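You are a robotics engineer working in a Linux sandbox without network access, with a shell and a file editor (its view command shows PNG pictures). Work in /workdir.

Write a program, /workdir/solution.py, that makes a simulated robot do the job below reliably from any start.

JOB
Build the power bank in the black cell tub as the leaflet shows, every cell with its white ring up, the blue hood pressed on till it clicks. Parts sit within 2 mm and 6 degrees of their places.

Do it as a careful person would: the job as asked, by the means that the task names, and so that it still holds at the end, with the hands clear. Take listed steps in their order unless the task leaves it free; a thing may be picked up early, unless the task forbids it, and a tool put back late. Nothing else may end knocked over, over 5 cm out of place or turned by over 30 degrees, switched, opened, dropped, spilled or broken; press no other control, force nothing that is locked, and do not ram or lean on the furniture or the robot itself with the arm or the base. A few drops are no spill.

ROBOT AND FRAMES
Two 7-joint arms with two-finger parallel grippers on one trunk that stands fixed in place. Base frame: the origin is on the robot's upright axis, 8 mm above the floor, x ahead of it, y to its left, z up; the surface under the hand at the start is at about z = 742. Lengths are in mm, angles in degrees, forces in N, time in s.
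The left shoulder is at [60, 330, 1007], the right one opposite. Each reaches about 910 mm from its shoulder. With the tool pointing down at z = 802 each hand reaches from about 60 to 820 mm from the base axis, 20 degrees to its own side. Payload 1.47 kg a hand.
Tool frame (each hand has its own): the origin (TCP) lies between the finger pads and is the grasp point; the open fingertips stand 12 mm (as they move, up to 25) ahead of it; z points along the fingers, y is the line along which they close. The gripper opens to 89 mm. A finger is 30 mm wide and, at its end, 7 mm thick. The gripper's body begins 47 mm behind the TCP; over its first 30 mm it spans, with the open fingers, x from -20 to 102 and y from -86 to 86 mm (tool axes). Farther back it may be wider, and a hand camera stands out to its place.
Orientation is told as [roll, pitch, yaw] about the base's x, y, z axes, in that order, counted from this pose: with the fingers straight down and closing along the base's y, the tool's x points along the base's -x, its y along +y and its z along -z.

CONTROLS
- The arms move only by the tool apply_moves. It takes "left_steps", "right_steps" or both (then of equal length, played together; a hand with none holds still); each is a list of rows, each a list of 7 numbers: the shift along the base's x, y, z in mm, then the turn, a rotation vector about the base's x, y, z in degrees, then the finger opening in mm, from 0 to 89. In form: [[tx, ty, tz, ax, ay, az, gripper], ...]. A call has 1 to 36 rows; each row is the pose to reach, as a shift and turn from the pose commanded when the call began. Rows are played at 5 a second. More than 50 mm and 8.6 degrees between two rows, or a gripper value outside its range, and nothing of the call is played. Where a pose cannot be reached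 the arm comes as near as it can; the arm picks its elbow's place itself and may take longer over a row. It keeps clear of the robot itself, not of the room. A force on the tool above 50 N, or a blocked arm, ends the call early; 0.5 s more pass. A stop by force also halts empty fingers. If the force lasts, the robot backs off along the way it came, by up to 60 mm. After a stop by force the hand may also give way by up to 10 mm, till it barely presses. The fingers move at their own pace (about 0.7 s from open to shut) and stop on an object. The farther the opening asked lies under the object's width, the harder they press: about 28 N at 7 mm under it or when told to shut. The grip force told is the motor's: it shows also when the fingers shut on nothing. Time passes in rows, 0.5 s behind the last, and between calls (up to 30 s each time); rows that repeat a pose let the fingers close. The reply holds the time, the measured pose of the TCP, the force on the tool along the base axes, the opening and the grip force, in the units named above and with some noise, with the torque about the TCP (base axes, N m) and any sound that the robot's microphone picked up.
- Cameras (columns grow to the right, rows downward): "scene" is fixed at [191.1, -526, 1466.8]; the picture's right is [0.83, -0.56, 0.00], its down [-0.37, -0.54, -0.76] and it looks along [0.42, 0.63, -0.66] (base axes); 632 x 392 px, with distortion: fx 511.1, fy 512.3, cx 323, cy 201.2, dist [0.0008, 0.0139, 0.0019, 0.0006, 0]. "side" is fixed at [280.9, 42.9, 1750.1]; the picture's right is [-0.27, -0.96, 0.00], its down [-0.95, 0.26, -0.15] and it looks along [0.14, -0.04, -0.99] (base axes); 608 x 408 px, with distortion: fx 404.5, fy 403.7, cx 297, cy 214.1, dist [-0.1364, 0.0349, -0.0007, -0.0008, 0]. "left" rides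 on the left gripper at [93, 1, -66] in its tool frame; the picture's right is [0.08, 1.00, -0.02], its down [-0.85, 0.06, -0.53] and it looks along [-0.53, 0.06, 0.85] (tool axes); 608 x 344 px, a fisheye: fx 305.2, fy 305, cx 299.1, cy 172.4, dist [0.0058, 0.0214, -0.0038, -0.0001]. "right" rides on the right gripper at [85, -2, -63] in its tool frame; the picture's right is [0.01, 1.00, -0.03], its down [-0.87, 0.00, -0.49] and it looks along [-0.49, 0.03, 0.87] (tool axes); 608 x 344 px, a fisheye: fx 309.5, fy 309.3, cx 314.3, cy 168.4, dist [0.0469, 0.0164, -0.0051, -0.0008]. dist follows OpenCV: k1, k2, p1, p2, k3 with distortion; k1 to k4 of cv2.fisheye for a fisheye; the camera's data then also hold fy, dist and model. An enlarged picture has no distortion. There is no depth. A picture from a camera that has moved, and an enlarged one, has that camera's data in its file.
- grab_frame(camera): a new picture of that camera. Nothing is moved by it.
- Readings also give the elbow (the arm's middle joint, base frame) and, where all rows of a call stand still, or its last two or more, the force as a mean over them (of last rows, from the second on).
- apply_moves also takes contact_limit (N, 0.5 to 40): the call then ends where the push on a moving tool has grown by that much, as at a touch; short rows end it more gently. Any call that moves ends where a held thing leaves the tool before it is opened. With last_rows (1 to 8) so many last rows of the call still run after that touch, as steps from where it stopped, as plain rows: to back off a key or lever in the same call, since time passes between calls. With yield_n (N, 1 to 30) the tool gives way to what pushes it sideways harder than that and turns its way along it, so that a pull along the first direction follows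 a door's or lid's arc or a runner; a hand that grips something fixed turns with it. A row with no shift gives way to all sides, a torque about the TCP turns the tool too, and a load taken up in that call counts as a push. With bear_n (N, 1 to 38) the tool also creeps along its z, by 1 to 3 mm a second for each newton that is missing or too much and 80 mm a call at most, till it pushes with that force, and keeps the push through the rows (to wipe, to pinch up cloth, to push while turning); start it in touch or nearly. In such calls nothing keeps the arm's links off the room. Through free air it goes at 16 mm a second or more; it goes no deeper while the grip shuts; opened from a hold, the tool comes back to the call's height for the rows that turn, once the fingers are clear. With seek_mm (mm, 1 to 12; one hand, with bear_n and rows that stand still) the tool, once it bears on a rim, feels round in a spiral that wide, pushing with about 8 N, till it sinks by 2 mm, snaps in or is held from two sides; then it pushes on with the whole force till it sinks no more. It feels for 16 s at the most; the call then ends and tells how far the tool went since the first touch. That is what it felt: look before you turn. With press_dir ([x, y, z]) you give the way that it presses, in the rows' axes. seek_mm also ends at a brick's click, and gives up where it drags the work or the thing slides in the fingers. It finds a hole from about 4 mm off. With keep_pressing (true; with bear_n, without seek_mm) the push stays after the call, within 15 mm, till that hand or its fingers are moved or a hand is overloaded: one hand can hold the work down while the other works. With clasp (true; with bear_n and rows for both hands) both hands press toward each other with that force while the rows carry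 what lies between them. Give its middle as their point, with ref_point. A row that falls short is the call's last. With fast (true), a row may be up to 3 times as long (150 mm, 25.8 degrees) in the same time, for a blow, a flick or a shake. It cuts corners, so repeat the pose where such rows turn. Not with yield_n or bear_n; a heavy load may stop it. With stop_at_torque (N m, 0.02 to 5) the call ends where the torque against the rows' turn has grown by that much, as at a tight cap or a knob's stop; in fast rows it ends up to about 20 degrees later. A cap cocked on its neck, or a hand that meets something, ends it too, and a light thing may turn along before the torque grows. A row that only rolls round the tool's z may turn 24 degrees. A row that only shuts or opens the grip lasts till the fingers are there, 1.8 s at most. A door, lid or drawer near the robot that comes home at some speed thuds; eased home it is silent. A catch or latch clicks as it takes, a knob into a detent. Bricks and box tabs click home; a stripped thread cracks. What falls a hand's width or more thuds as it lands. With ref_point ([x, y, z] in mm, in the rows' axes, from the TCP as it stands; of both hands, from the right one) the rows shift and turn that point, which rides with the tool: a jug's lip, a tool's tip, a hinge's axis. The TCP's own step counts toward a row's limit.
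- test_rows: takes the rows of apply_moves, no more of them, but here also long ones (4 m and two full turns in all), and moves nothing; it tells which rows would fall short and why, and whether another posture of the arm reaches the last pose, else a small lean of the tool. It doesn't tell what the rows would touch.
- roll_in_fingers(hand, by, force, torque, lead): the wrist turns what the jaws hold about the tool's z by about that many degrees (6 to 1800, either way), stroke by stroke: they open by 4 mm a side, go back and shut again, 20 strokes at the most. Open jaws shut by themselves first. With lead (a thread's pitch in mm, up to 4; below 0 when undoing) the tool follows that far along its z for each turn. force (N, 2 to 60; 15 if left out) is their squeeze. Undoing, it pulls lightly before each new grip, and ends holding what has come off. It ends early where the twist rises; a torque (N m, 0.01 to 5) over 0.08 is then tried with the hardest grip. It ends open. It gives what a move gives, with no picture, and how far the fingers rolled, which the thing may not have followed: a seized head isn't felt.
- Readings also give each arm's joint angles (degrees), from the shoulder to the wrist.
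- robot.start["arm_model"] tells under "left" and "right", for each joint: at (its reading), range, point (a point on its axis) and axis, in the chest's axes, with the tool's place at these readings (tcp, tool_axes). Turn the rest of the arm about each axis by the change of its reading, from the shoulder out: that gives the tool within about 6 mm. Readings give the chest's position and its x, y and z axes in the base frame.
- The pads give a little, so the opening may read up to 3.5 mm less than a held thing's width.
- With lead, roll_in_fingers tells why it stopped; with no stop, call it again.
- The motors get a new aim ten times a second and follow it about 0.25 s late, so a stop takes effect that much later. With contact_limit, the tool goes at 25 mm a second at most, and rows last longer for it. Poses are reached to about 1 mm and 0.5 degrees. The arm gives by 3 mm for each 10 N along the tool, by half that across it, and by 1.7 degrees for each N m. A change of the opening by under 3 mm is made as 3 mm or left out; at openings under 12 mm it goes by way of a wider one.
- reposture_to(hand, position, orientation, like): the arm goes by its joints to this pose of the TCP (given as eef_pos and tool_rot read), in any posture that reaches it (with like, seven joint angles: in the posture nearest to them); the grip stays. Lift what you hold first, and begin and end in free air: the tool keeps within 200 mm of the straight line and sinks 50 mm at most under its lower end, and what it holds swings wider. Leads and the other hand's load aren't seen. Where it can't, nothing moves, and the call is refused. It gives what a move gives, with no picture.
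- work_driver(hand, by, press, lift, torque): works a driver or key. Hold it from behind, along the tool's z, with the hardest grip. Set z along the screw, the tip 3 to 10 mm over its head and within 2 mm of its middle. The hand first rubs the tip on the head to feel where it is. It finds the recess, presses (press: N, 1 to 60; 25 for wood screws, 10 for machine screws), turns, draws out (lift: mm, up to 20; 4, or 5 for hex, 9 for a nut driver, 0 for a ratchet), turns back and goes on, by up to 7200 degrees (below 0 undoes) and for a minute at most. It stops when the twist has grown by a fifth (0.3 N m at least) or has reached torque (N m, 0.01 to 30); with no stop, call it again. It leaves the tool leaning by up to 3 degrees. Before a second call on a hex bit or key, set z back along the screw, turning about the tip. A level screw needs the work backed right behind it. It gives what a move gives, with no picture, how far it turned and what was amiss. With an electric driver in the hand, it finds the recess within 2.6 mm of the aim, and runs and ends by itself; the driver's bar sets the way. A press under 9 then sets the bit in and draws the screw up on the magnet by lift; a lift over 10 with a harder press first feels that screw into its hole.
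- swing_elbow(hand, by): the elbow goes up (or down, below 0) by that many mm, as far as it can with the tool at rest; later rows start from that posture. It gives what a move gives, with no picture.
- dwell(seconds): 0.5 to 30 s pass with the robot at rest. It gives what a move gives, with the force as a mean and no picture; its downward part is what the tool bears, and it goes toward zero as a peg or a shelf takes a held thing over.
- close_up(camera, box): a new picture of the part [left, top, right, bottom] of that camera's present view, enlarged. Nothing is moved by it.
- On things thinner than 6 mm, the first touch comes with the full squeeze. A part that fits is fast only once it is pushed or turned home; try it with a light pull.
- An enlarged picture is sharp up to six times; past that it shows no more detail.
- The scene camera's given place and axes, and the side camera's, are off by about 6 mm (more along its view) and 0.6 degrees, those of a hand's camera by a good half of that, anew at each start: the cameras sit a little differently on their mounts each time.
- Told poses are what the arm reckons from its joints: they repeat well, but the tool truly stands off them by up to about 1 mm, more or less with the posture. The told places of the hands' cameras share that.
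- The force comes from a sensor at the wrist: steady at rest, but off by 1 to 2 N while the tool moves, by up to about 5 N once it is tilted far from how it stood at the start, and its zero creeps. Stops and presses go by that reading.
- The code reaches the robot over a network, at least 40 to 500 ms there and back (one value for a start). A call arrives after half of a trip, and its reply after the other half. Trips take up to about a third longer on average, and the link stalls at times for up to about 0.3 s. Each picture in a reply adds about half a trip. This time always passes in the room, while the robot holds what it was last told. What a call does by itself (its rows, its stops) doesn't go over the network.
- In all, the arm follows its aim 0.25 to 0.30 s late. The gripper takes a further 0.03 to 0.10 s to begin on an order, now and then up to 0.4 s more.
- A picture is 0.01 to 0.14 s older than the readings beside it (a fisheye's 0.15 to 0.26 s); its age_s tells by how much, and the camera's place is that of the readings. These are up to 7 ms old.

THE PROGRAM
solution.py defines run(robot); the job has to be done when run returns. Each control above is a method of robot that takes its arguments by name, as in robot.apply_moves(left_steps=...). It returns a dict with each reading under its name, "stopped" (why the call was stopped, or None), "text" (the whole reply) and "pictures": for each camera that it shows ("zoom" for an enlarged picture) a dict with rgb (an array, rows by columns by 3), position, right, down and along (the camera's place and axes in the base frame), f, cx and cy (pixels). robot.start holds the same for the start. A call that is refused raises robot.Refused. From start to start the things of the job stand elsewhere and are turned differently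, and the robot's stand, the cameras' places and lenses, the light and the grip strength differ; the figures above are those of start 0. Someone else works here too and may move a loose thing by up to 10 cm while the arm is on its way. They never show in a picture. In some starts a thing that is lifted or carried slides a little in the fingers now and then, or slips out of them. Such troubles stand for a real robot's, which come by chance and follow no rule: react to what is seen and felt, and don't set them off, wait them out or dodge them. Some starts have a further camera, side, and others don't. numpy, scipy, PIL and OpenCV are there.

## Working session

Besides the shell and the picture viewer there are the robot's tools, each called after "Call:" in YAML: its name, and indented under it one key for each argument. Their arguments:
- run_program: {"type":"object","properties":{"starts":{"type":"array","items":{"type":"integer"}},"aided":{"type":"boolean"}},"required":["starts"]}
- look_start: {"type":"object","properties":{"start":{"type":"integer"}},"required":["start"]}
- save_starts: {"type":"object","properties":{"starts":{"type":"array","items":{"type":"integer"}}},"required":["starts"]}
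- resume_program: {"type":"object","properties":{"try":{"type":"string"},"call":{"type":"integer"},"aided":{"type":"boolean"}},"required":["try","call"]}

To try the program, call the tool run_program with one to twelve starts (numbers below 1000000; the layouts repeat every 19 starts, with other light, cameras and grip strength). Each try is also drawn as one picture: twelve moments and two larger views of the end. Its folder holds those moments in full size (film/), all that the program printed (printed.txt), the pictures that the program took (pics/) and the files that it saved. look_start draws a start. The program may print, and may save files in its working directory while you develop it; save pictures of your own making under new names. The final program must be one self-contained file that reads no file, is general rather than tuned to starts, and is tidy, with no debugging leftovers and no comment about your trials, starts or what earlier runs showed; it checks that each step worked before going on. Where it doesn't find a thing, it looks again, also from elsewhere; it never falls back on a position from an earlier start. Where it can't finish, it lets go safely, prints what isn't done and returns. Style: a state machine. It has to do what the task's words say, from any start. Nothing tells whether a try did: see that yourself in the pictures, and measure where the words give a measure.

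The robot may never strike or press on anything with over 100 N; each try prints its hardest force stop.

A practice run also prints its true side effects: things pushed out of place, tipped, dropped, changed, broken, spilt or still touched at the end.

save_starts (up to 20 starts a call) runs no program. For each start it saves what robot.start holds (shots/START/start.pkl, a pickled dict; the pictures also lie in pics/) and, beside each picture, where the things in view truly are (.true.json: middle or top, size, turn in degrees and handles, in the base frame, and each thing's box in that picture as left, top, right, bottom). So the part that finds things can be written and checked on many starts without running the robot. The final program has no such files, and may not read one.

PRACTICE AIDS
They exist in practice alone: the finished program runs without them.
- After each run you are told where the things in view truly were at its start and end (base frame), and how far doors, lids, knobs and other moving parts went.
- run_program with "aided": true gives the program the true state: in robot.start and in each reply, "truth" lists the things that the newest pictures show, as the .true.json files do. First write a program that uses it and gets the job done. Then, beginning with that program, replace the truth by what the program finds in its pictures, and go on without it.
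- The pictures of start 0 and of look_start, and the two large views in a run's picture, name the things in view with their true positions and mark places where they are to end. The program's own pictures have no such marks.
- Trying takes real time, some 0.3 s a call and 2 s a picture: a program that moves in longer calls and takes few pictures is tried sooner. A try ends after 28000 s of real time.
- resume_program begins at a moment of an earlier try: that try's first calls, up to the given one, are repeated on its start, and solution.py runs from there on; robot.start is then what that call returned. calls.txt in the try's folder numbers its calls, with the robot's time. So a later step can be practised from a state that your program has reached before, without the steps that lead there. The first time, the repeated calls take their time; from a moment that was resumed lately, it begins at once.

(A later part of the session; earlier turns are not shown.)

```bash
cd /workdir && cat src/40_arm* src/60_plan*
```

```text
# ---------------------------------------------------------------- the arms

OPEN, WRIST, SPAN = 89.0, 247.0, 625.0


class Blocked(Exception):
    """A move can't be made, or was cut short."""


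class Slipped(Exception):
    """The held part has left the fingers."""


class Stuck(Exception):
    """The job can't be carried on."""


def tip_reach(opening):
    """How far the fingertips stand ahead of the TCP; they swing on links."""
    return np.sqrt(55.0 ** 2 - ((opening - 17.9) / 2) ** 2) - 29.9


def finger_spans(opening):
    """Both fingers' thin ends and thick roots, each as two opposite corners in the tool frame."""
    tip, half = tip_reach(opening), opening / 2
    return [([-15, side * half, tip - back], [15, side * (half + thick), tip - front])
            for thick, front, back in ((7, 0, 18), (15, 18, 45)) for side in (-1, 1)]


def lean_and_yaw(p):
    lean = swing(-Z, p[:3, 2])
    return lean, heading(-(turn(-lean) @ p[:3, 0]))


def between(start, end, stride, rounds=0):
    """Poses from start to end: the tool's lean and yaw change evenly, the yaw by the short way plus rounds."""
    (lean0, yaw0), (lean1, yaw1) = lean_and_yaw(start), lean_and_yaw(end)
    spin = (yaw1 - yaw0 + 180) % 360 - 180 + 360 * rounds
    way = end[:3, 3] - start[:3, 3]
    count = int(max(1, np.ceil(length(way) / stride), np.ceil((abs(spin) + length(lean1 - lean0)) / 7.5)))
    return [pose(start[:3, 3] + way * k, turn(lean0 + (lean1 - lean0) * k) @ turn(Z * (yaw0 + spin * k)) @ DOWN)
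            for k in np.arange(1, count + 1) / count]


class Arm:
    def __init__(self, robot, name):
        self.robot, self.name, self.side = robot, name, 1 if name == "left" else -1
        self.reading = robot.start
        self.shoulder = np.array(robot.start["chest position"]) + robot.start["arm_model"][name]["point"][0]
        self.aim, self.calm = self.tool, 1  # the commanded pose, averaged from the readings since the last stop
        self.opening, self.holding, self.load = OPEN, False, []
        self.lens = robot.start["pictures"].get(name) or robot.grab_frame(camera=name)["pictures"][name]
        self.told_mount = inverse(self.tool) @ self.told_camera(self.lens)
        self.mount = self.told_mount
        self.heard, self.missed = "", []

    @property
    def tool(self):
        axes = Rotation.from_euler("xyz", self.reading[self.name + "_tool_rot"], degrees=True).as_matrix()
        return pose(self.reading[self.name + "_eef_pos"], axes @ DOWN)

    @property
    def width(self):
        return self.reading[self.name + "_grip_width"]

    @property
    def joints(self):
        return self.reading[self.name + "_joint angles"]

    @property
    def force(self):
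        return np.array(self.reading[self.name + "_contact_force"])

    def posture(self, p):
        """With the elbow up: the wrist's distance from the shoulder, its bend, and the tool's roll from its stop."""
        z = p[:3, 2]
        forearm = unit((p[:3, 3] - self.shoulder) * [1, 1, 0])
        for _ in range(4):
            back = -unit(forearm - (forearm @ z) * z)
            wrist = p[:3, 3] - WRIST * z + 76 * back - self.shoulder
            stretch = length(wrist)
            corner = np.arccos(np.clip((stretch ** 2 + 351 ** 2 - 298 ** 2) / (2 * 351 * stretch), -1, 1))
            slope = np.arcsin(wrist[2] / stretch) - corner - np.radians(12.75)
            forearm = unit(wrist * [1, 1, 0]) * np.cos(slope) + Z * np.sin(slope)
        roll = np.degrees(np.arctan2(np.cross(back, p[:3, 0]) @ z, back @ p[:3, 0])) % 360
        return stretch, angle_between(forearm, z), roll

    def strain(self, p):
        """0 for an easy pose; more near the arm's limits or poses that it missed; infinite beyond the limits."""
        stretch, bend, roll = self.posture(p)
        from_other_arm = length((apply(p, -WRIST * Z) - self.shoulder * [1, -1, 1])[:2])
        margins = np.array([(SPAN - stretch) / 60, (stretch - 170) / 90, (bend - 20) / 25, (145 - bend) / 25,
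                            (min(roll, 360 - roll) - 14) / 45, (from_other_arm - 150) / 60])
        misses = sum(((length((p - miss)[:2, 3]) < 90) + (length((p - miss)[:3, :3]) < 0.6)) ** 2 for miss in self.missed)
        return np.inf if margins.min() < 0 else float((np.maximum(1 - margins, 0) ** 2).sum()) + misses

    def within_reach(self, p):
        """The pose, drawn toward the shoulder if it is too far out."""
        return shifted(p, unit((self.shoulder - p[:3, 3]) * [1, 1, 0]) * 1.2 * max(0, self.posture(p)[0] - SPAN + 5))

    def facing(self, position, roll):
        """The upright tool pose at that place, rolled that far from the stop at which the camera faces the shoulder."""
        yaw = heading(np.asarray(position) - self.shoulder) + self.side * roll
        return pose(position, turn(Z * yaw) @ DOWN)

    def boxes(self, p, opening):
        """The hand as boxes: the fingers' ends first, then their roots, links, body, wrist, camera and wrist joint."""
        camera, links = self.told_mount[:3, 3], opening / 2 + 42
        spans = finger_spans(opening) + [
            ([-18, 12 - links, -47], [18, links - 12, tip_reach(opening) - 45]), ([-22, -links, -95], [22, links, -47]),
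            ([-40, -55, -160], [40, 55, -77]), ([-50, -50, -300], [50, 50, -150]),
            (camera - [22, 22, 30], camera + [22, 22, 20]), ([30, -10, -150], [camera[0] + 5, 10, -80])]
        joint = p @ pose(-WRIST * Z, turn(-Z * self.posture(p)[2]))
        return [box(low, high, p) for low, high in spans] + [box([25, -100, -48], [125, 100, 42], joint)]

    def rows(self, path):
        """The poses as rows; their rotation vectors go on smoothly past half a turn."""
        rows = [np.zeros(7)]
        for p in path:
            vector = turn_vector(p @ inverse(self.aim))
            vector = min(vector, vector - 360 * unit(vector), key=lambda v: length(v - rows[-1][3:6]))
            rows.append(np.r_[p[:3, 3] - self.aim[:3, 3], vector, self.opening])
        return [row.tolist() for row in rows[1:]]

    def play(self, path, **options):
        """Runs through the poses; tells whether the arm was stopped on the way."""
        for first in range(0, len(path), 36):
            piece = path[first:first + 36]
            try:
                self.note(self.robot.apply_moves(**{self.name + "_steps": self.rows(piece)}, **options))
            except self.robot.Refused as refusal:
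                raise Blocked(str(refusal)) from refusal
            stopped, tool, goal = self.reading["stopped"], self.tool, piece[-1]
            miss, twist = tool[:3, 3] - goal[:3, 3], turn_vector(tool @ inverse(goal))
            short = length(miss) > 4 or length(twist) > 2.5
            self.calm = 1 if stopped or short else min(self.calm + 1, 10)
            self.aim = pose(goal[:3, 3] + miss / self.calm, turn(twist / self.calm) @ goal[:3, :3])
            if self.holding and self.width < self.holding:
                self.holding, self.load = False, []
                raise Slipped()
            if stopped or short:
                if options:
                    return True
                self.missed.append(path[-1])
                raise Blocked(stopped or "the arm fell short")
        return False

    def note(self, reply):
        self.reading = reply
        self.heard += " ".join(line for line in reply["text"].lower().splitlines() if line.startswith("heard"))

    def pause(self, seconds=0.5):
        self.note(self.robot.dwell(seconds=seconds))

    def line(self, *targets, stride=35.0, settle=0, **options):
        path = [self.aim]
        for target in targets:
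            path += between(path[-1], target, stride)
        return self.play(path[1:] + [path[-1]] * settle, **options)

    def back_off(self, by):
        """Rises from a push; the arm springs back meanwhile, so it gets less far than told."""
        with contextlib.suppress(Blocked):
            self.line(shifted(self.aim, by * Z), stride=8, settle=2)

    def grip(self, opening):
        self.opening = float(np.clip(opening, 0, OPEN))
        self.play([self.aim] * 3)

    def reaches(self, path):
        rows = self.rows(path)[::-max(3, len(path) // 30 + 1)][::-1]
        return "fall short" not in self.robot.test_rows(**{self.name + "_steps": rows})["text"]

    def raise_elbow(self):
        with contextlib.suppress(self.robot.Refused):
            self.note(self.robot.swing_elbow(hand=self.name, by=200))
        self.aim, self.calm = self.tool, 1

    def travel(self, target, height, settle=3):
        """Goes up to the height, across and down to the target, turning the way that the last joint allows.

        Long moves let the elbow sag sideways, which costs reach; then it is raised first.
        """
        up, over = (shifted(p, Z * max(0, height - p[2, 3])) for p in (self.aim, target))
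        for _ in range(2):
            if 32 < abs(self.joints[2]) < 148 and abs(self.joints[1]) > 15:
                self.line(up)
                self.raise_elbow()
        rise, sink = between(self.aim, up, 30), between(over, target, 30)
        roll = 180 - self.side * self.joints[6]

        def roll_miss(path):
            rolls = np.unwrap([roll] + [self.posture(p)[2] for p in path[::-2][::-1]], period=360)
            return abs(rolls[-1] - 180)

        ways = sorted((between(up, over, 22 if self.holding else 40, rounds) for rounds in (0, 1, -1)), key=roll_miss)
        for way in ways[:2]:
            if self.reaches(rise + way + sink):
                self.play(rise + way + sink + [target] * settle)
                return
        self.line(shifted(up, Z * max(0, height + 50 - up[2, 3])))
        angles = Rotation.from_matrix(target[:3, :3] @ DOWN).as_euler("xyz", degrees=True)
        elbow_up = [-self.side * heading(target[:3, 3] - self.shoulder), 10, 0, 100, 0, 70,
                    self.side * float(180 - self.posture(target)[2])]
        try:
            self.note(self.robot.reposture_to(hand=self.name, position=self.within_reach(shifted(over, 50 * Z))[:3, 3].tolist(),
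                                              orientation=angles.tolist(), like=elbow_up))
        except self.robot.Refused as refusal:
            self.missed.append(target)
            raise Blocked(str(refusal)) from refusal
        self.aim = self.tool
        self.line(target, settle=settle)

    @staticmethod
    def told_camera(picture):
        axes = Rotation.from_matrix(np.array([picture["right"], picture["down"], picture["along"]]).T)
        return pose(picture["position"], axes.as_matrix())

    def view(self, picture):
        tool = self.told_camera(picture) @ inverse(self.told_mount)
        fingers = []
        links = [([-15, side * self.width / 2, -60], [15, side * (self.width / 2 + 35), tip_reach(self.width) - 42])
                 for side in (-1, 1)]
        for low, high in finger_spans(self.width) + links:
            (x, y, z), (half_x, half_y, half_z) = box(low, high)[3:]
            fingers.append((Prism(Body(None, x, y, half_x + 1, half_y, 0.1, z - half_z, z + half_z, 0.1)), tool))
        view = View(picture, tool @ self.mount, fingers + [(prism, tool @ hold) for prism, hold in self.load])
        view.tool = tool
        return view

    def look(self):
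        return self.view(self.robot.grab_frame(camera=self.name)["pictures"][self.name])

    def close_up(self, point, size):
        """An enlarged picture of what lies within that size round the point."""
        wide, point = View(self.lens, self.tool @ self.mount), np.asarray(point)
        half = float(np.clip(size / 2 * wide.pixels_per_mm(point), 36, wide.extent.min() / 2 - 1))
        middle = np.clip(wide.project(point), half, wide.extent - half)
        frame = [int(v) for v in (*(middle - half), *(middle + half))]
        return self.view(self.robot.close_up(camera=self.name, box=frame)["pictures"]["zoom"])


# ---------------------------------------------------------------- choosing hands and grips

# The leaflet's steps. seat: the part's place in the tub. entry: how far above that it starts to go in.
# release: how far above it the fingers let go. slack: how far above it the part may stop and still be in.
# guides: the parts of the bank that it has to fit.
Step = namedtuple("Step", "kind seat entry release slack guides")
STEPS = [Step("cell", (x, y, 3.0), 27.0, 14.5, 20.0, ("tub",)) for x, y in POCKETS] + [
    Step("frame", (0, 0, 63.0), 5.0, 0, 2.2, ("tub", "cell")),
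    Step("board", (0, 0, 70.0), 2.2, 0, 1.2, ("frame",)),
    Step("gauge", (*GAUGE_SEAT, 71.6), 2.7, 0, 1.4, ("board",)),
    Step("button", (*BUTTON_SEAT, 71.6), 2.7, 0.7, 1.7, ("board",)),
    Step("hood", (0, 0, 8.8), 61.2, 0, 7.0, ("frame", "board", "gauge", "button"))]

# Tries at getting a part in: its shift along the tool's x and y, and the push.
PROBES = [(0, 0, 4), (0, 0, 5), (0, 0, 10)] + [(x, y, 6) for x, y in (
    (0.8, 0), (-0.8, 0), (0, 0.8), (0, -0.8), (1.6, 0), (-1.6, 0), (1, 1), (-1, -1), (1, -1), (-1, 1))]

# Ways to hold a part, the best first. width: between the fingers. yaw: the closing line's angle to the part's y.
# point: what lies between the fingertips. aside: how far that is off their middle. past: how far they pass it.
# leans: the fingers' angles to the part's z.
Hold = namedtuple("Hold", "width yaw point leans aside past", defaults=((0,), 0, 0))
HOLDS = {
    "cell": [Hold(18.4, 0, (0, 0, 52)), Hold(18.4, 0, (0, 0, 46), (45, 60), 0, -4), Hold(18.4, 0, (0, 0, 34), (90,), 0, 6),
             Hold(18.4, 0, (0, 0, 60), (30, 60, 90), 0, 3), Hold(18.4, 0, (0, 0, 19), (120, 135), 0, -4),
             Hold(18.4, 0, (0, 0, 6), (90, 120), 0, 3), Hold(18.4, 0, (0, 0, 13), (180,))],
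    "frame": [Hold(64.9, 90, (0, 0, 1.5)), Hold(44.5, 0, (0, 0, 1.5)), Hold(44.5, 0, (22, 0, 2.5)),
              Hold(64.9, 90, (0, 15, 3)), Hold(44.5, 0, (23, 0, 8.2), (113,), -15),
              Hold(44.5, 0, (15, 0, 6), (180,)), Hold(64.9, 90, (0, 10, 6), (180,))],
    "board": [Hold(5.8, 0, (-7.5, 10, 5.5)), Hold(56.0, 90, (0, 12, 0.8), (100,), -6, 3),
              Hold(56.0, 90, (0, -12, 0.8), (-100,), -6, 3), Hold(56.0, 90, (0, 8, 0.8), (162,), 0, 7)],
    "gauge": [Hold(22.0, 90, (0, -3.5, 3.0)), Hold(22.0, 90, (0, 0, 3.7), (90, -90), -11.5, 4.0),
              Hold(22.0, 90, (0, 0, 3.7), (180,), -11, 2)],
    "button": [Hold(11.0, 10, (0, 0, 2.8), aside=8.5), Hold(11.0, 10, (0, 0, 2.8), aside=-8.5),
               Hold(11.0, 0, (0, 0, 4), (90,), -11.5, 4.0), Hold(11.0, 0, (0, 0, 6), (180,), -11)],
    "hood": [Hold(48.6, 0, (0, 0, 54)), Hold(69.0, 90, (0, 0, 54), (0, 30, 45, 60, -30, -45, -60), 0, 3),
             Hold(69.0, 90, (0, 0, 40), (90, -90)), Hold(48.6, 0, (0, 0, 54), (45, -45, 90, -90), 0, -6),
             Hold(69.0, 90, (0, 0, 20), (135, -135, 180))],
}
# Let go on the table at these leans, the parts settle on the face below.
SELF_RIGHTING = {"gauge": 26.0, "button": 28.0, "frame": 70.0, "board": 65.0}
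Grip = namedtuple("Grip", "arm tool width upright rank rough", defaults=(False,))
Move = namedtuple("Move", "grip start end final")


def grips(kind, scale, arms):
    for arm, (rank, hold), flip in itertools.product(arms, enumerate(HOLDS[kind]), (0, 180)):
        for lean in hold.leans:
            axes = turn(Z * hold.yaw) @ turn(Y * lean) @ turn(Z * flip) @ DOWN
            tcp = np.array(hold.point) * scale + axes @ [-hold.aside, 0, hold.past - tip_reach(hold.width * scale)]
            yield Grip(arm, pose(tcp, axes), hold.width * scale, lean == 0, rank)


@functools.cache
def spins(kind):
    return [pose(axes=turn(Z * 360 * k / SPIN[kind])) for k in range(SPIN[kind])]


def turned_like(kind, place, like):
    """A round part's pose, turned about its own axis to be nearest to the other pose."""
    if SPIN[kind] <= 2:
        return place
    return place @ pose(axes=turn(Z * heading(place[:3, :3].T @ like[:3, 0])))


def nearest_face(thing):
    """The face on which the thing would come to rest, and its axes then."""
    ups = [(face, thing.pose[:3, :3] @ (face @ spin[:3, :3])[2]) for face in FACES[thing.kind] for spin in spins(thing.kind)]
    face, up = max(ups, key=lambda pair: pair[1][2])
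    return face, turn(swing(up, Z)) @ thing.pose[:3, :3]


def wide_opening(width):
    return min(width + 11, OPEN)


def narrow_opening(width):
    return max(width + 5, 12.5)


class Bank(Thing):
    """The tub with the parts that are in it so far."""

    def __init__(self, place, scale, level):
        super().__init__("tub", None, place)
        self.scale, self.level, self.parts = scale, level, []
        self.fill([])

    def fill(self, steps):
        self.parts = [("tub", (0, 0, 0))] + [(step.kind, step.seat) for step in steps]
        kinds = [kind for kind, _ in self.parts if kind not in ("gauge", "button")]
        self.hues = list(dict.fromkeys(HUES[kind][0] for kind in kinds[::-1]))
        self.spin, self.shape = 1 if steps else SPIN["tub"], self.shape_of(HUES)

    def seat(self, step):
        return self.pose @ pose(np.array(step.seat) * self.scale)

    def shape_of(self, kinds):
        return Shape([part for part in self.parts if part[0] in kinds], self.scale)

    def blinds_for(self, kinds):
        """What hides those of its parts: the ones that were put on them."""
        order = [kind for kind, _ in self.parts]
        later = set(order[order.index(kinds[0]):]) - set(kinds)
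        return self.shape_of(later).blinds(self.pose) if later else []


class Planner:
    """Finds the easiest way to bring a part to its seat, if need be by setting it down and taking it anew."""
    REGRIP = 4.0

    def __init__(self, bench):
        self.bench, self.random = bench, np.random.default_rng(0)
        self.grips = {kind: list(grips(kind, bench.scale, bench.ready)) for kind in HOLDS}

    @staticmethod
    def effort(grip, place, opening, obstacles):
        tool = place @ grip.tool
        strain = grip.arm.strain(tool) if tool[2, 2] < -0.35 and abs(tool[2, 1]) < 0.6 else np.inf
        if np.isinf(strain):
            return strain
        hand = [box(*span, tool) for span in finger_spans(grip.width)[:2]] + grip.arm.boxes(tool, opening)
        if grip.width < 25:
            hand[0] = box([-15, -opening / 2, -20], [15, opening / 2, tip_reach(grip.width)], tool)
        margins = [-0.7] * 4 + ([1, 1, 1, 1] if grip.rough else [2, 2, 5, 5]) + [8, 15, 6, 8, 15]
        spare = (box_gaps(hand, obstacles) - margins).min()
        return np.inf if spare < 0 else strain + 2 / (1 + spare / 3) + abs(grip.arm.posture(tool)[2] - 180) / 900

    def efforts(self, thing, place, opening, obstacles, bias=lambda tool: 0.0, eased=lambda place, grip: place):
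        """For each grip: the least effort over the turns that leave the part looking the same, and the part's pose."""
        results = []
        for grip in self.grips[thing.kind]:
            places = [eased(place @ spin, grip) for spin in spins(thing.kind)]
            efforts = [self.effort(grip, p, opening(grip.width), obstacles) + bias(p @ grip.tool) for p in places]
            results.append((min(efforts) + 0.15 * grip.rank, places[np.argmin(efforts)]))
        return np.array([effort for effort, _ in results]), [place for _, place in results]

    def free_spots(self, thing):
        bench = self.bench
        hull = cv2.convexHull(np.array(bench.outline, np.float32))
        grid = np.array([(x, y) for x in np.arange(240.0, 720, 15) for y in np.arange(-300.0, 300, 15)
                         if cv2.pointPolygonTest(hull, (x, y), True) > -25])
        posts = [box([x - 1, y - 1, bench.table], [x + 1, y + 1, bench.table + 60]) for x, y in grid]
        room = box_gaps(posts, bench.obstacles(thing)[1:])
        order = np.argsort(np.abs(grid - [480, 0]).sum(1) / 8 - np.minimum(room, 90))
        return spaced(grid[order][room[order] > thing.shape.size / 2.5 + 6], 70, 6)

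    def stops(self, thing):
        """Poses on free spots of the table in which the thing could be set down."""
        nearest = nearest_face(thing)[0]
        faces = [UPRIGHT] + [nearest] * (nearest is not UPRIGHT)
        faces += [face for face in FACES[thing.kind][1:2] if nearest is ON_HEAD and face is not ON_HEAD]
        return [thing.shape.resting(x, y, self.bench.table, turn(Z * yaw) @ face) for x, y in self.free_spots(thing)
                for face in faces for yaw in range(0, 360 // (SPIN[thing.kind] if face is UPRIGHT else 1), 30)]

    def plan(self, thing, seat, doubt, held_by=None, by_table=False):
        """The next move, or None. With doubt, as after a failed try, near equals of the best way get their turn."""
        options, obstacles = self.grips[thing.kind], self.bench.obstacles(thing)

        def chance(_):
            return doubt * self.random.random()

        def from_the_front(tool):
            return chance(tool) + (0.6 * (1 + tool[:3, 0] @ seat[:3, 1]) if thing.kind == "cell" else 0)

        def eased(place, grip):
            lean = swing((place @ grip.tool)[:3, 2], -Z)
            if thing.kind not in SELF_RIGHTING or length(lean) < 70 or place[2, 2] < -0.3:
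                return place
            axes = turn(unit(lean) * SELF_RIGHTING[thing.kind]) @ place[:3, :3]
            return thing.shape.resting(*apply(place, thing.shape.middle)[:2], self.bench.table, axes)

        taking, starts = self.efforts(thing, thing.pose, wide_opening, obstacles, chance)
        taking += [0.3 * (grip.arm is not self.bench.working) for grip in options]
        if held_by:
            taking = np.array([0 if grip is held_by else np.inf for grip in options])
        seating, ends = self.efforts(thing, seat, narrow_opening, obstacles, from_the_front)
        seating += [0 if grip.upright else np.inf for grip in options]
        direct = taking + seating + (np.inf if by_table else 0)
        stops = self.stops(thing) if direct.min() > 2 * self.REGRIP else []
        if stops:
            setting, places = zip(*(self.efforts(thing, stop, narrow_opening, obstacles, eased=eased) for stop in stops))
            retaking = np.array([self.efforts(thing, stop, wide_opening, obstacles)[0] for stop in stops])
            onward = seating
            for _ in range(3):
                by_stop = np.array(setting) + (retaking + onward).min(1, keepdims=True) + self.REGRIP
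                onward = np.minimum(seating, by_stop.min(0))
            stop, best = np.unravel_index((taking + by_stop).argmin(), by_stop.shape)
            if taking[best] + by_stop[stop, best] < direct.min():
                return Move(options[best], starts[best], places[stop][best], False)
        best = direct.argmin()
        return Move(options[best], starts[best], ends[best], True) if np.isfinite(direct[best]) else None

    def pinches(self, thing):
        """Rough grips from above on any stretch of the thing; a skew, tapering, shallow or lopsided one has a high rank."""
        points = apply(thing.pose, thing.shape.filling()) - thing.middle
        depths = (15, 10, 6) if SPIN[thing.kind] <= 2 else thing.shape.half[0] + np.array([7, 4.5, 3.2])
        for yaw, lean in itertools.product(range(0, 360, 15), (0, -7, 7, -20, 20)):
            axes = turn(Z * yaw) @ turn(Y * lean) @ DOWN
            local = points @ axes
            for aside, depth in itertools.product(np.linspace(local[:, 0].min() - 10, local[:, 0].max() + 10, 9), depths):
                tips = local[np.abs(local[:, 0] - aside) < 15, 2].min() + depth
                between, around = (local[(np.abs(local[:, 0] - aside) < 15 + more) & (local[:, 2] < tips + more)] for more in (0, 4))
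                low, high = between[:, 1].min(), between[:, 1].max()
                if 4 < high - low < 72:
                    one, other = (between[np.abs(between[:, 1] - y) < 1.2][:, ::2] for y in (low, high))
                    skew = length(np.maximum(one.min(0) - other.max(0), other.min(0) - one.max(0)).clip(0)) / (high - low)
                    taper = np.ptp(around[:, 1]) - (high - low)
                    rank = 40 * skew + 6 * taper + 60 / depth + abs(aside) / 3 + abs(lean) / 10
                    tool = pose(thing.middle + axes @ [aside, (low + high) / 2, tips - tip_reach(high - low)], axes)
                    for arm in self.bench.ready:
                        yield Grip(arm, inverse(thing.pose) @ tool, high - low, False, rank, True)

    def clearing(self, thing, doubt):
        """A move that takes the thing out of an awkward place and lays it on a free spot, or None."""
        obstacles, ways = self.bench.obstacles(thing), []
        for grip in sorted(self.pinches(thing), key=lambda grip: grip.rank):
            effort = self.effort(grip, thing.pose, wide_opening(grip.width), obstacles) if len(ways) < 30 else np.inf
            if np.isfinite(effort):
                ways.append((effort + 0.15 * grip.rank + doubt * self.random.random(), grip))
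        axes = nearest_face(thing)[1], thing.pose[:3, :3]
        ends = [(2 * index, thing.shape.resting(x, y, self.bench.table, turn(Z * yaw) @ axes[index]))
                for x, y in self.free_spots(thing)[:3] for index in (0, 1) for yaw in (0, 90, -90)]
        moves = [(effort + extra + self.effort(grip, end, narrow_opening(grip.width), obstacles), Move(grip, thing.pose, end, False))
                 for effort, grip in ways for extra, end in ends]
        return min([(1e6, None), *moves], key=lambda move: move[0])[1]
```

```bash
cd /workdir && cat src/50_bench*
```

```text
# ---------------------------------------------------------------- what is where

TOLD_TABLE = 742.0
LEAFLET_LEAN, LEAFLET_WIDTH, LEAFLET_LENGTH = 34.0, 450.0, 350.0
SPIN = {"cell": 12, "button": 12, "frame": 2, "gauge": 2, "tub": 2, "board": 1, "hood": 1}
HUES = {"cell": ["green"], "button": ["orange"], "frame": ["bright"], "gauge": ["striped", "bright"], "tub": ["dark"],
        "board": ["green", "olive"], "hood": ["blue"]}
UPRIGHT, ON_FRONT, ON_BACK, ON_HEAD = (turn(X * a) for a in (0, 90, -90, 180))
ON_RIGHT, ON_LEFT = turn(Y * 90), turn(Y * -90)
FACES = {"cell": [UPRIGHT, ON_RIGHT, ON_HEAD], "button": [UPRIGHT, ON_RIGHT, turn(Y * 116), ON_HEAD], "tub": [UPRIGHT],
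         "board": [UPRIGHT, turn(X * 162), turn(X * -117)], "gauge": [UPRIGHT, ON_FRONT, ON_HEAD],
         "frame": [UPRIGHT, ON_HEAD], "hood": [UPRIGHT, ON_FRONT, ON_BACK, ON_RIGHT, ON_LEFT, ON_HEAD]}
FLAT, LEVEL, ASKEW = (4, 4, 0.05, 0.1, 0.1, 3), (4, 4, 3, 0.1, 0.1, 5), (4, 4, 3, 15, 15, 8)
FAR_REACHES = (4.0, 3.0, 2.0, 1.0, 0.5)
STAND_HEIGHT = {"cell": 3, "frame": 6, "board": 12, "gauge": 12, "button": 12}
FAIR_FIT, GOOD_FIT, SURE_FIT = 0.45, 0.6, {"gauge": 0.87, "button": 0.85, "hood": 0.7, "frame": 0.52}


def leaning_faces(kind):
    """The ways in which a part may lean against something, with one edge down."""
    axes = [Y] if SPIN[kind] > 2 else [X, Y] if SPIN[kind] == 2 else [X, Y, -X, -Y]
    return [turn(axis * angle) for axis in axes for angle in range(18, 180, 18)]


def rack_grid(tops):
    """Fits the rack's three by two sockets to the cells: its middle, its step as x + iy, and which cells are in sockets."""
    points = tops[:, 0] + 1j * tops[:, 1]
    grid = np.array([x + 1j * y for x in (-1, 0, 1) for y in (-0.5, 0.5)])
    trials = [np.abs(points[:, None] - a - (grid - socket) * (b - a))
              for a, b in itertools.permutations(points, 2) if abs(abs(b - a) - RACK_PITCH) < 10 for socket in grid[:4]]
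    if not trials:
        return 0j, 0j, np.zeros(len(tops), bool)
    gaps = min(trials, key=lambda gaps: np.minimum(gaps.min(1), 4).sum())
    socketed = gaps.min(1) < 4
    terms = np.c_[np.ones(len(tops)), grid[gaps.argmin(1)]]
    return (*np.linalg.lstsq(terms[socketed], points[socketed], rcond=None)[0], socketed)


def evidence(fit):
    """Ranks fits: the edges found count for one and those missed against it; in doubt a thing is square and upright."""
    if fit.score <= 0.4:
        return fit.score - 0.4
    return (fit.score - 0.4) * fit.seen * (1 + 0.1 * (fit.pose[2, 2] > 0.9) + 0.1 * (np.abs(fit.pose[2, :3]).max() > 0.9997))


def best_fit(fits):
    return max([NO_FIT, *fits], key=evidence)


def locate(view, shape, place, radius, spread=LEVEL):
    """The shape's pose in one view, given that it lies within that radius of the place."""
    guesses = [pose(place[:3, 3], turn(Z * yaw) @ place[:3, :3]) for yaw in (0, -4, 4)]
    return best_fit(fit_pose([view], shape, guess, spread) for guess in [place, *search(view, shape, guesses, radius, 2)])


def or_askew(views, shape, fit):
    """That fit, or a clearly better one in which the shape leans."""
    if fit.pose is None or fit.score > 0.9:
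        return fit
    leaning = fit_pose(views, shape, fit.pose, ASKEW, FAR_REACHES)
    return leaning if leaning.score * min(1, leaning.seen / fit.seen) > fit.score + 0.1 else fit


def from_two_sides(views, shape, places):
    """One pose from those that fit the single views, which leave its distance open."""
    points = [apply(place, shape.middle) for place in places]
    across = [1.0005 * np.eye(3) - np.outer(*[unit(point - view.eye)] * 2) for view, point in zip(views, points)]
    meeting = np.linalg.solve(sum(across), sum(a @ point for a, point in zip(across, points)))
    if max(length(a @ (meeting - point)) for a, point in zip(across, points)) > 2.5:
        return NO_FIT
    return or_askew(views, shape, fit_pose(views, shape, shifted(places[0], meeting - points[0]), LEVEL))


def by_its_ends(views, thing, fit):
    """Cells and the hood have one outline either way round: gives that fit, or a reversed one whose marks match better."""
    if thing.kind not in ("cell", "hood") or fit.pose is None:
        return fit
    middle = thing.shape.middle
    others = [fit_pose(views, thing.shape, fit.pose @ pose(middle, turn(180 * axis)) @ pose(-middle), LEVEL)
              for axis in ([X] if thing.kind == "cell" else [X, Y, Z])]
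    return max([fit, *others], key=lambda other: other.score - (0.03 if thing.kind == "cell" else 0.1) * (other is not fit))


def levelled(shape, place, within=2.0):
    """The pose, set square on a face if it is that near to it."""
    axis = max([*place[:3, :3].T, *-place[:3, :3].T], key=lambda axis: axis[2])
    if angle_between(axis, Z) > within:
        return place
    axes = turn(swing(axis, Z)) @ place[:3, :3]
    return pose(apply(place, shape.middle) - axes @ shape.middle, axes)


class Thing:
    def __init__(self, kind, shape, place=None):
        self.kind, self.shape, self.pose = kind, shape, place
        self.hues, self.spin = HUES[kind], SPIN[kind]
        self.held, self.examined, self.fumbles = False, place is not None, 0
        self.lost_at, self.mistaken_at = [], []

    def forget(self):
        self.lost_at.append(self.middle)
        self.pose, self.held, self.examined = None, False, False

    @property
    def middle(self):
        return apply(self.pose, self.shape.middle)

    @property
    def top(self):
        return apply(self.pose, Z * self.shape.height)

    @property
    def corners(self):
        return apply(self.pose, self.shape.corners)


class Bench:
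    """The arms, and all that they have found out about the table and the things on it."""

    def __init__(self, robot):
        self.arms = [Arm(robot, name) for name in HANDS]
        self.table, self.scale = TOLD_TABLE, 1.0
        self.things, self.stands, self.leaflet, self.outline = [], {}, [], []
        self.working, self.ready = None, []

    @property
    def high(self):
        return self.table + 200

    @property
    def lost(self):
        return [thing for thing in self.things if thing.pose is None]

    def shape(self, kind):
        return Shape([(kind, (0, 0, 0))], self.scale)

    def others(self, *but):
        return [thing for thing in self.things if thing.pose is not None and not thing.held and thing not in but]

    def blinds(self, *but):
        return [blind for thing in self.others(*but) for blind in thing.shape.blinds(thing.pose)]

    def obstacles(self, *but):
        top = box([-500, -2000, self.table - 100], [2000, 2000, self.table])
        things = [b for thing in self.others(*but) for b in thing.shape.boxes(thing.pose)]
        return np.array([top, *self.leaflet, *itertools.chain(*self.stands.values()), *things])

    def another_cell(self, thing, place):
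        """Tells whether a cell that seems to be in that place is one that is known already."""
        middle = apply(place, thing.shape.middle)
        return thing.kind == "cell" and any((prism.normals @ apply(inverse(where), middle) < prism.offsets + 5).all()
                                            for prism, where in self.blinds(thing) if prism.hue == "green")

    def park(self, arm):
        arm.travel(arm.facing([230, 590 * arm.side, self.table + 250], 60), self.high, settle=0)

    def use(self, arm):
        """Clears the work area for that arm."""
        if self.working is not arm:
            self.park(next(other for other in self.arms if other is not arm))
            self.working = arm
        return arm

    def vantages(self, arms):
        """Takes the arms to one high viewpoint after another."""
        for x, y in ((400, 80), (500, 140), (320, 10), (390, 220)):
            for arm in sorted(arms, key=lambda arm: arm is not self.working):
                axes = turn(Z * arm.side * y / 10) @ turn(Y * 12) @ DOWN
                try:
                    self.use(arm).travel(pose([x, y * arm.side, self.table + 320], axes), self.high)
                except Blocked:
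                    continue
                yield arm

    def find_rack(self):
        """The rough places of the cells' tops."""
        level = self.table + RACK_FLOOR + CELL_LENGTH * self.scale
        for arm in self.vantages(self.arms):
            for point in clearest_patches([Plan(arm.look(), level - 25)], "green", 130, arm.tool[:3, 3], 3):
                view = arm.close_up(point, 260)
                tops = white_rings(view, view.on_level(view.project(point), level)[0])[:6]
                if rack_grid(tops)[2].sum() >= 4:
                    return tops
        raise Stuck("the cells weren't found")

    def calibrate(self, arm, marks):
        """Finds how the hand's camera truly sits from things seen in many poses, and corrects their places."""
        self.use(arm)
        tops, sightings = np.array([mark.top for mark in marks]), []
        middle = tops.mean(0)
        size = max(2 * length(mark.top - middle) + mark.shape.size + 25 for mark in marks)
        inward = unit((arm.shoulder - middle) * [1, 1, 0])
        for roll, above, aside, lean in ((60, 190, 0, 0), (60, 100, 0, 0), (60, 110, 45, 0), (100, 130, 0, 20),
                                         (100, 130, 0, -20), (150, 100, 0, 0), (240, 100, 0, 0), (240, 110, -45, 0),
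                                         (240, 190, 0, 0)):
            wish = arm.facing(middle, roll) @ pose(axes=turn(Y * lean)) @ pose([0, aside, -above])
            wish[2, 3] += max(0, self.table + 45 - middle[2])
            targets = [shifted(wish, inward * by) for by in (0, 35, 70, 105)]
            target = next((target for target in targets if arm.strain(target) < 2), None)
            if target is None:
                continue
            arm.travel(target, self.table + 150 if sightings else self.high)
            view = arm.close_up(middle, size)
            for index, mark in enumerate(marks):
                fit = locate(view, mark.shape, mark.pose, 16, (9, 9, 9, 0.1, 0.1, 5))
                if fit.score > 0.7:
                    sightings.append((view, index, view.project(apply(fit.pose, Z * mark.shape.height))))

        def mount(x):
            return arm.told_mount @ pose(x[:3], turn(x[3:6]))

        def misses(x):
            camera, gaps = mount(x), [x[:3] / 40, x[3:6] / 2.5]
            for view, index, pixel in sightings:
                view.camera = view.tool @ camera
                gaps.append((view.project(x[6:].reshape(-1, 3)[index]) - pixel) / view.pixels_per_mm(middle))
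            return np.concatenate(gaps)

        solution = least_squares(misses, np.r_[np.zeros(6), tops.ravel()], loss="soft_l1", f_scale=0.3)
        solution = least_squares(misses, solution.x, loss="cauchy", f_scale=0.5)
        agreeing = np.linalg.norm(solution.fun[6:].reshape(-1, 2), axis=1) < 0.8
        if agreeing.sum() < max(4.6 * len(marks), 0.75 * len(sightings)):
            return False
        arm.mount = mount(solution.x)
        for mark, top in zip(marks, solution.x[6:].reshape(-1, 3)):
            mark.pose = shifted(mark.pose, top - mark.top)
        return True

    def feel_height(self, arm, mark, point):
        """Touches a point on a thing's top, which settles the camera's place along the fingers; gives the correction."""
        along = heading(mark.pose[:3, 0])
        touch = min((pose(point + Z * tip_reach(0), turn(Z * (along + yaw)) @ DOWN) for yaw in range(0, 360, 90)),
                    key=lambda p: arm.strain(p) + length(turn_vector(p @ inverse(arm.tool))) / 200)
        if np.isinf(arm.strain(touch)):
            return 0.0
        arm.opening, felt = 0.0, 0.0
        arm.travel(shifted(touch, 25 * Z), self.table + 140)
        fit = fit_pose([arm.close_up(point, mark.shape.size + 15)], mark.shape, mark.pose, LEVEL)
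        if fit.score > 0.5 and not arm.line(shifted(touch, 5 * Z), stride=5, settle=2, contact_limit=5):
            if arm.line(shifted(touch, -4 * Z), stride=0.6, contact_limit=3):
                arm.pause()
                felt = float(np.clip(arm.tool[2, 3] - touch[2, 3], -2.5, 2.5))
        arm.line(shifted(touch, 50 * Z))
        arm.opening = OPEN
        arm.mount = shifted(arm.mount, -felt * Z)
        return felt

    def measure_rack(self, tops):
        """The cells' pitch gives the size of the kit, and their tops the height of the table."""
        middle, step, socketed = rack_grid(tops)
        self.scale = abs(step) / RACK_PITCH
        self.table = tops[socketed, 2].mean() - CELL_LENGTH * self.scale - RACK_FLOOR
        rack = pose([middle.real, middle.imag, self.table], turn(Z * np.angle(step, deg=True)))
        pitch, half = abs(step), 13.5 * self.scale
        self.stands["rack"] = [box([-pitch - 29, -pitch / 2 - 25, 0], [pitch + 28, pitch / 2 + 24, 5], rack)] + [
            box([x - half, y - half, 0], [x + half, y + half, 20], rack)
            for x in (-pitch, 0, pitch) for y in (-pitch / 2, pitch / 2)]
        shape = self.shape("cell")
        self.things = [Thing("cell", shape, pose(top - Z * CELL_LENGTH * self.scale)) for top in tops]

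    def note_rest(self, board, gauge, button):
        """Notes the plate, ribs and posts that these parts lie on as obstacles."""
        middle, along = (gauge.middle + button.middle) / 2, np.cross(gauge.middle - button.middle, Z)
        rest = pose([*middle[:2], self.table], turn(Z * heading(along * (along @ (middle - board.middle)))))
        spans = [([-145, -56, 0], [27, 56, 5])] + [([-68, 17 * side, 0], [-36, 25 * side, 12]) for side in (-1, 1)]
        for part, half in ((gauge, 10.5), (button, 5.5)):
            y = apply(inverse(rest), part.middle)[1]
            spans.append(([-5, y - half, 0], [5, y + half, 12]))
        self.stands["rest"] = [box(low, high, rest) for low, high in spans]

    def find_leaflet(self):
        """Notes the leaflet as an obstacle."""
        for arm in self.vantages(self.arms):
            foot = Plan(arm.look(), self.table).leaflet_foot()
            if foot is not None:
                axes = turn(Z * (heading(foot[1] - foot[0]) - 90)) @ turn(Y * LEAFLET_LEAN)
                half = LEAFLET_WIDTH - min(length(foot[1] - foot[0]), LEAFLET_WIDTH) / 2
                self.leaflet = [box([0, -half, -100], [250, half, LEAFLET_LENGTH], pose([*np.mean(foot, 0), self.table], axes))]
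                self.outline += list(foot)
                return

    def sightings(self, thing, view, point, radius, level, leaning=False):
        """How the thing fits the picture round the point, resting near that level on any of its faces or leaning."""
        guesses = []
        for face in leaning_faces(thing.kind) if leaning else FACES[thing.kind]:
            circle = 360 if abs(face[2, 2]) < 0.99 else 360 // thing.spin if thing.spin <= 2 else 1
            height = apply(thing.shape.resting(0, 0, level, face), thing.shape.middle)[2]
            x, y, _ = view.on_level(view.project(point), height)[0]
            group = [thing.shape.resting(x, y, level, turn(Z * yaw) @ face) for yaw in range(0, circle, 10 if leaning else 5)]
            guesses += search(view, thing.shape, group, radius, 2 if leaning else 3)
        freedom = ((4, 4, 12, 15, 15, 8), FAR_REACHES) if leaning else ((4, 4, 5, 0.1, 0.1, 6),)
        fits = [fit_pose([view], thing.shape, guess, *freedom) for guess in guesses]
        return [fit for fit in fits if fit.pose is not None and not self.another_cell(thing, fit.pose)]

    def likely_places(self, thing, views, near, thorough):
        """Where the views show the clearest patches of the thing's hues; those near the given point count more."""
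        known = [other.corners for other in self.others(thing) if not thorough or other.kind == thing.kind]
        plans = [Plan(view, self.table + min(thing.shape.height / 2 + 8, 30), known, self.leaflet) for view in views]
        places = [clearest_patches(plans, hue, min(thing.shape.size * 0.8, 75), near, 5) for hue in thing.hues]
        return [point for rank in itertools.zip_longest(*places) for point in rank if point is not None]

    def spot(self, thing, arm, views, near, thorough):
        """Looks closer at the likeliest places; gives the thing's pose, or None."""
        def credible(fit):
            solid = [b for other in self.others(thing) if other.shape.size > 75 for b in other.shape.boxes(other.pose)]
            if fit.score < SURE_FIT.get(thing.kind, GOOD_FIT) or fit.hidden > 0.45 or fit.seen < min(90, 2 * thing.shape.size) * (1 - fit.hidden):
                return False
            if sum(length((apply(fit.pose, thing.shape.middle) - place)[:2]) < 30 for place in thing.mistaken_at) > 1:
                return False
            return fit.score > 0.7 or not solid or box_gaps(thing.shape.boxes(fit.pose), solid).min() > -4

        radius, fits = 9 + thing.shape.size / 4, []
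        for rank, point in enumerate(self.likely_places(thing, views, near, thorough)):
            view = arm.close_up(point, thing.shape.size + 2 * radius).behind(self.blinds(thing))
            ways = [(STAND_HEIGHT.get(thing.kind, 0), False)] + [(30, False), (65, False)] * thorough
            for level, leaning in ways + [(5, True)] * (thorough and rank < 2 and thing.kind != "tub"):
                fit = best_fit(self.sightings(thing, view, point, radius, self.table + level, leaning))
                fit = or_askew([view], thing.shape, fit) if fit.score > 0.3 else fit
                fits += [fit] if credible(fit) else []
                if best_fit(fits).score > 0.72:
                    return best_fit(fits).pose
        return best_fit(fits).pose

    def find(self, arms, near=None):
        """Looks for the lost things from above, from one viewpoint after another, till all are found."""
        for count, arm in enumerate(self.vantages(arms) if self.lost else ()):
            views = [arm.look()] + [arm.close_up([x, y, self.table], 270) for x in (350, 590) for y in (-240, 0, 240)]
            for thing in self.lost:
                near = [near, *thing.lost_at][-1]
                thing.pose = self.spot(thing, arm, views, near, count + len(thing.lost_at) >= 2)
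                near = near if thing.pose is None else (near + thing.middle) / 2
            if not self.lost:
                break

    def gone(self, thing, *apart_from):
        """Tells whether the working hand's camera shows the thing's place without it."""
        view = self.working.close_up(thing.middle, thing.shape.size + 30).behind(self.blinds(thing, *apart_from))
        fit = locate(view, thing.shape, thing.pose, 4)
        return fit.score < 0.4 and fit.hidden < 0.6

    def review(self, arms):
        """Finds the lost things, then checks that the others are where they were and finds those that aren't."""
        known = [thing for thing in self.others() if thing.kind != "tub"]
        self.find(arms)
        moved = [thing for thing in known if self.gone(thing)]
        for thing in moved:
            thing.forget()
        if moved:
            self.find(arms)

    def overlook(self, thing, arms):
        """A view of the thing from right above."""
        ways = [(arm, pose([*thing.middle[:2], self.high], turn(Z * yaw) @ DOWN) @ pose([-70, 0, 0]))
                for arm in arms for yaw in range(0, 360, 30)]
        arm, tool = min(ways, key=lambda way: way[0].strain(way[1]) + (way[0] is not self.working)
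                        + length(turn_vector(way[1] @ inverse(way[0].tool))) / 400)
        self.use(arm).travel(tool, self.high)
        return arm.close_up(thing.middle, thing.shape.size + 45).behind(self.blinds(thing))

    def examine(self, thing):
        """Looks at a thing from above and from toward one end, which shows on which face it lies; tells if it is there."""
        def drawback(arm, tool):
            stands = [tool @ pose([out, 0, 0]) for out in outs]
            cramped = min(box_gaps(arm.boxes(stand, OPEN), self.obstacles()).min() for stand in stands) < 15
            eye = apply(stands[1], arm.mount[:3, 3])
            hidden = any(prism.pierce(apply(inverse(place), eye), apply(inverse(place), [thing.middle]), 8)[0] < 1
                         for prism, place in self.blinds(thing))
            end_on, aside = abs(tool[:3, 0] @ thing.pose[:3, 2]), length(tool[:3, 3] - over)
            return sum(map(arm.strain, stands)) + 0.3 * (arm is not self.working) + 9 * cramped + 2 * hidden \
                + (aside / 100) ** 2 - 4 * end_on

        outs = (-45, 45) if abs(thing.pose[2, 2]) > 0.7 else (-35, 70)
        over = [*thing.middle[:2], max(self.table + 135, thing.middle[2] + 100)]
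        arm, tool = min(((arm, pose(over, turn(Z * yaw) @ DOWN) @ pose([0, aside, 0])) for arm in self.ready
                         for yaw in range(0, 360, 30) for aside in (0, -50, 50, -110, 110)), key=lambda way: drawback(*way))
        views, fits = [], []
        self.use(arm).opening = OPEN
        for out in outs:
            arm.travel(tool @ pose([out, 0, 0]), over[2] if views else self.high)
            views.append(arm.close_up(thing.middle, thing.shape.size + 45).behind(self.blinds(thing)))
        for leaning in (False, True):
            for view, other in (views, views[::-1]):
                seen = self.sightings(thing, view, thing.middle, 20, max(thing.corners[:, 2].min(), self.table), leaning)
                seen = sorted(seen, key=evidence)[-5:] + [locate(view, thing.shape, thing.pose, 20, ASKEW)]
                for first in (fit for fit in seen if fit.score > 0.25):
                    second = locate(other, thing.shape, first.pose, 24, ASKEW if leaning else LEVEL)
                    if second.score > 0.2:
                        fits.append(from_two_sides([view, other], thing.shape, [first.pose, second.pose]))
            if best_fit(fits).score > 0.75 and np.abs(best_fit(fits).pose[2, :3]).max() > 0.94:
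                break
        fit = by_its_ends(views, thing, best_fit(fits))
        thing.examined = fit.score > FAIR_FIT and not self.another_cell(thing, fit.pose)
        if thing.examined:
            thing.pose = levelled(thing.shape, fit.pose)
        else:
            thing.mistaken_at.append(thing.middle)
        return thing.examined

    def survey(self):
        """Calibrates the hands' cameras and finds everything."""
        rings = [Thing("cell", self.shape("ring"), pose(top)) for top in self.find_rack()]
        near, ready = np.mean([ring.top for ring in rings], 0), []
        for arm in sorted(self.arms, key=lambda arm: length(arm.shoulder - near)):
            if self.calibrate(arm, rings):
                tops = np.array([ring.top for ring in rings])
                self.measure_rack(tops)
                for ring in rings:
                    ring.shape = self.shape("ring")
                ring = min(itertools.compress(rings, rack_grid(tops)[2]), key=lambda ring: abs(length(ring.top - arm.shoulder) - 500))
                self.measure_rack(tops + Z * self.feel_height(arm, ring, ring.top))
                ready.append(arm)
        if not ready:
            raise Blocked("no hand camera could be calibrated")
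        self.find_leaflet()
        parts = [Thing(kind, self.shape(kind)) for kind in ("hood", "tub", "frame", "board", "button", "gauge")]
        self.things += [Thing("cell", self.shape("cell")) for _ in POCKETS[len(rings):]] + parts
        self.find(self.arms, near)
        if self.lost:
            raise Stuck("not found: " + ", ".join(thing.kind for thing in self.lost))
        frame, board, button, gauge = parts[2:]
        for arm in self.arms:
            if arm not in ready and self.calibrate(arm, parts[2:]):
                self.feel_height(arm, frame, apply(frame.pose, Z * FRAME_PLATE * self.scale))
                ready.append(arm)
        self.ready = ready
        self.note_rest(board, gauge, button)
        self.outline += [thing.middle[:2] for thing in self.things]
```

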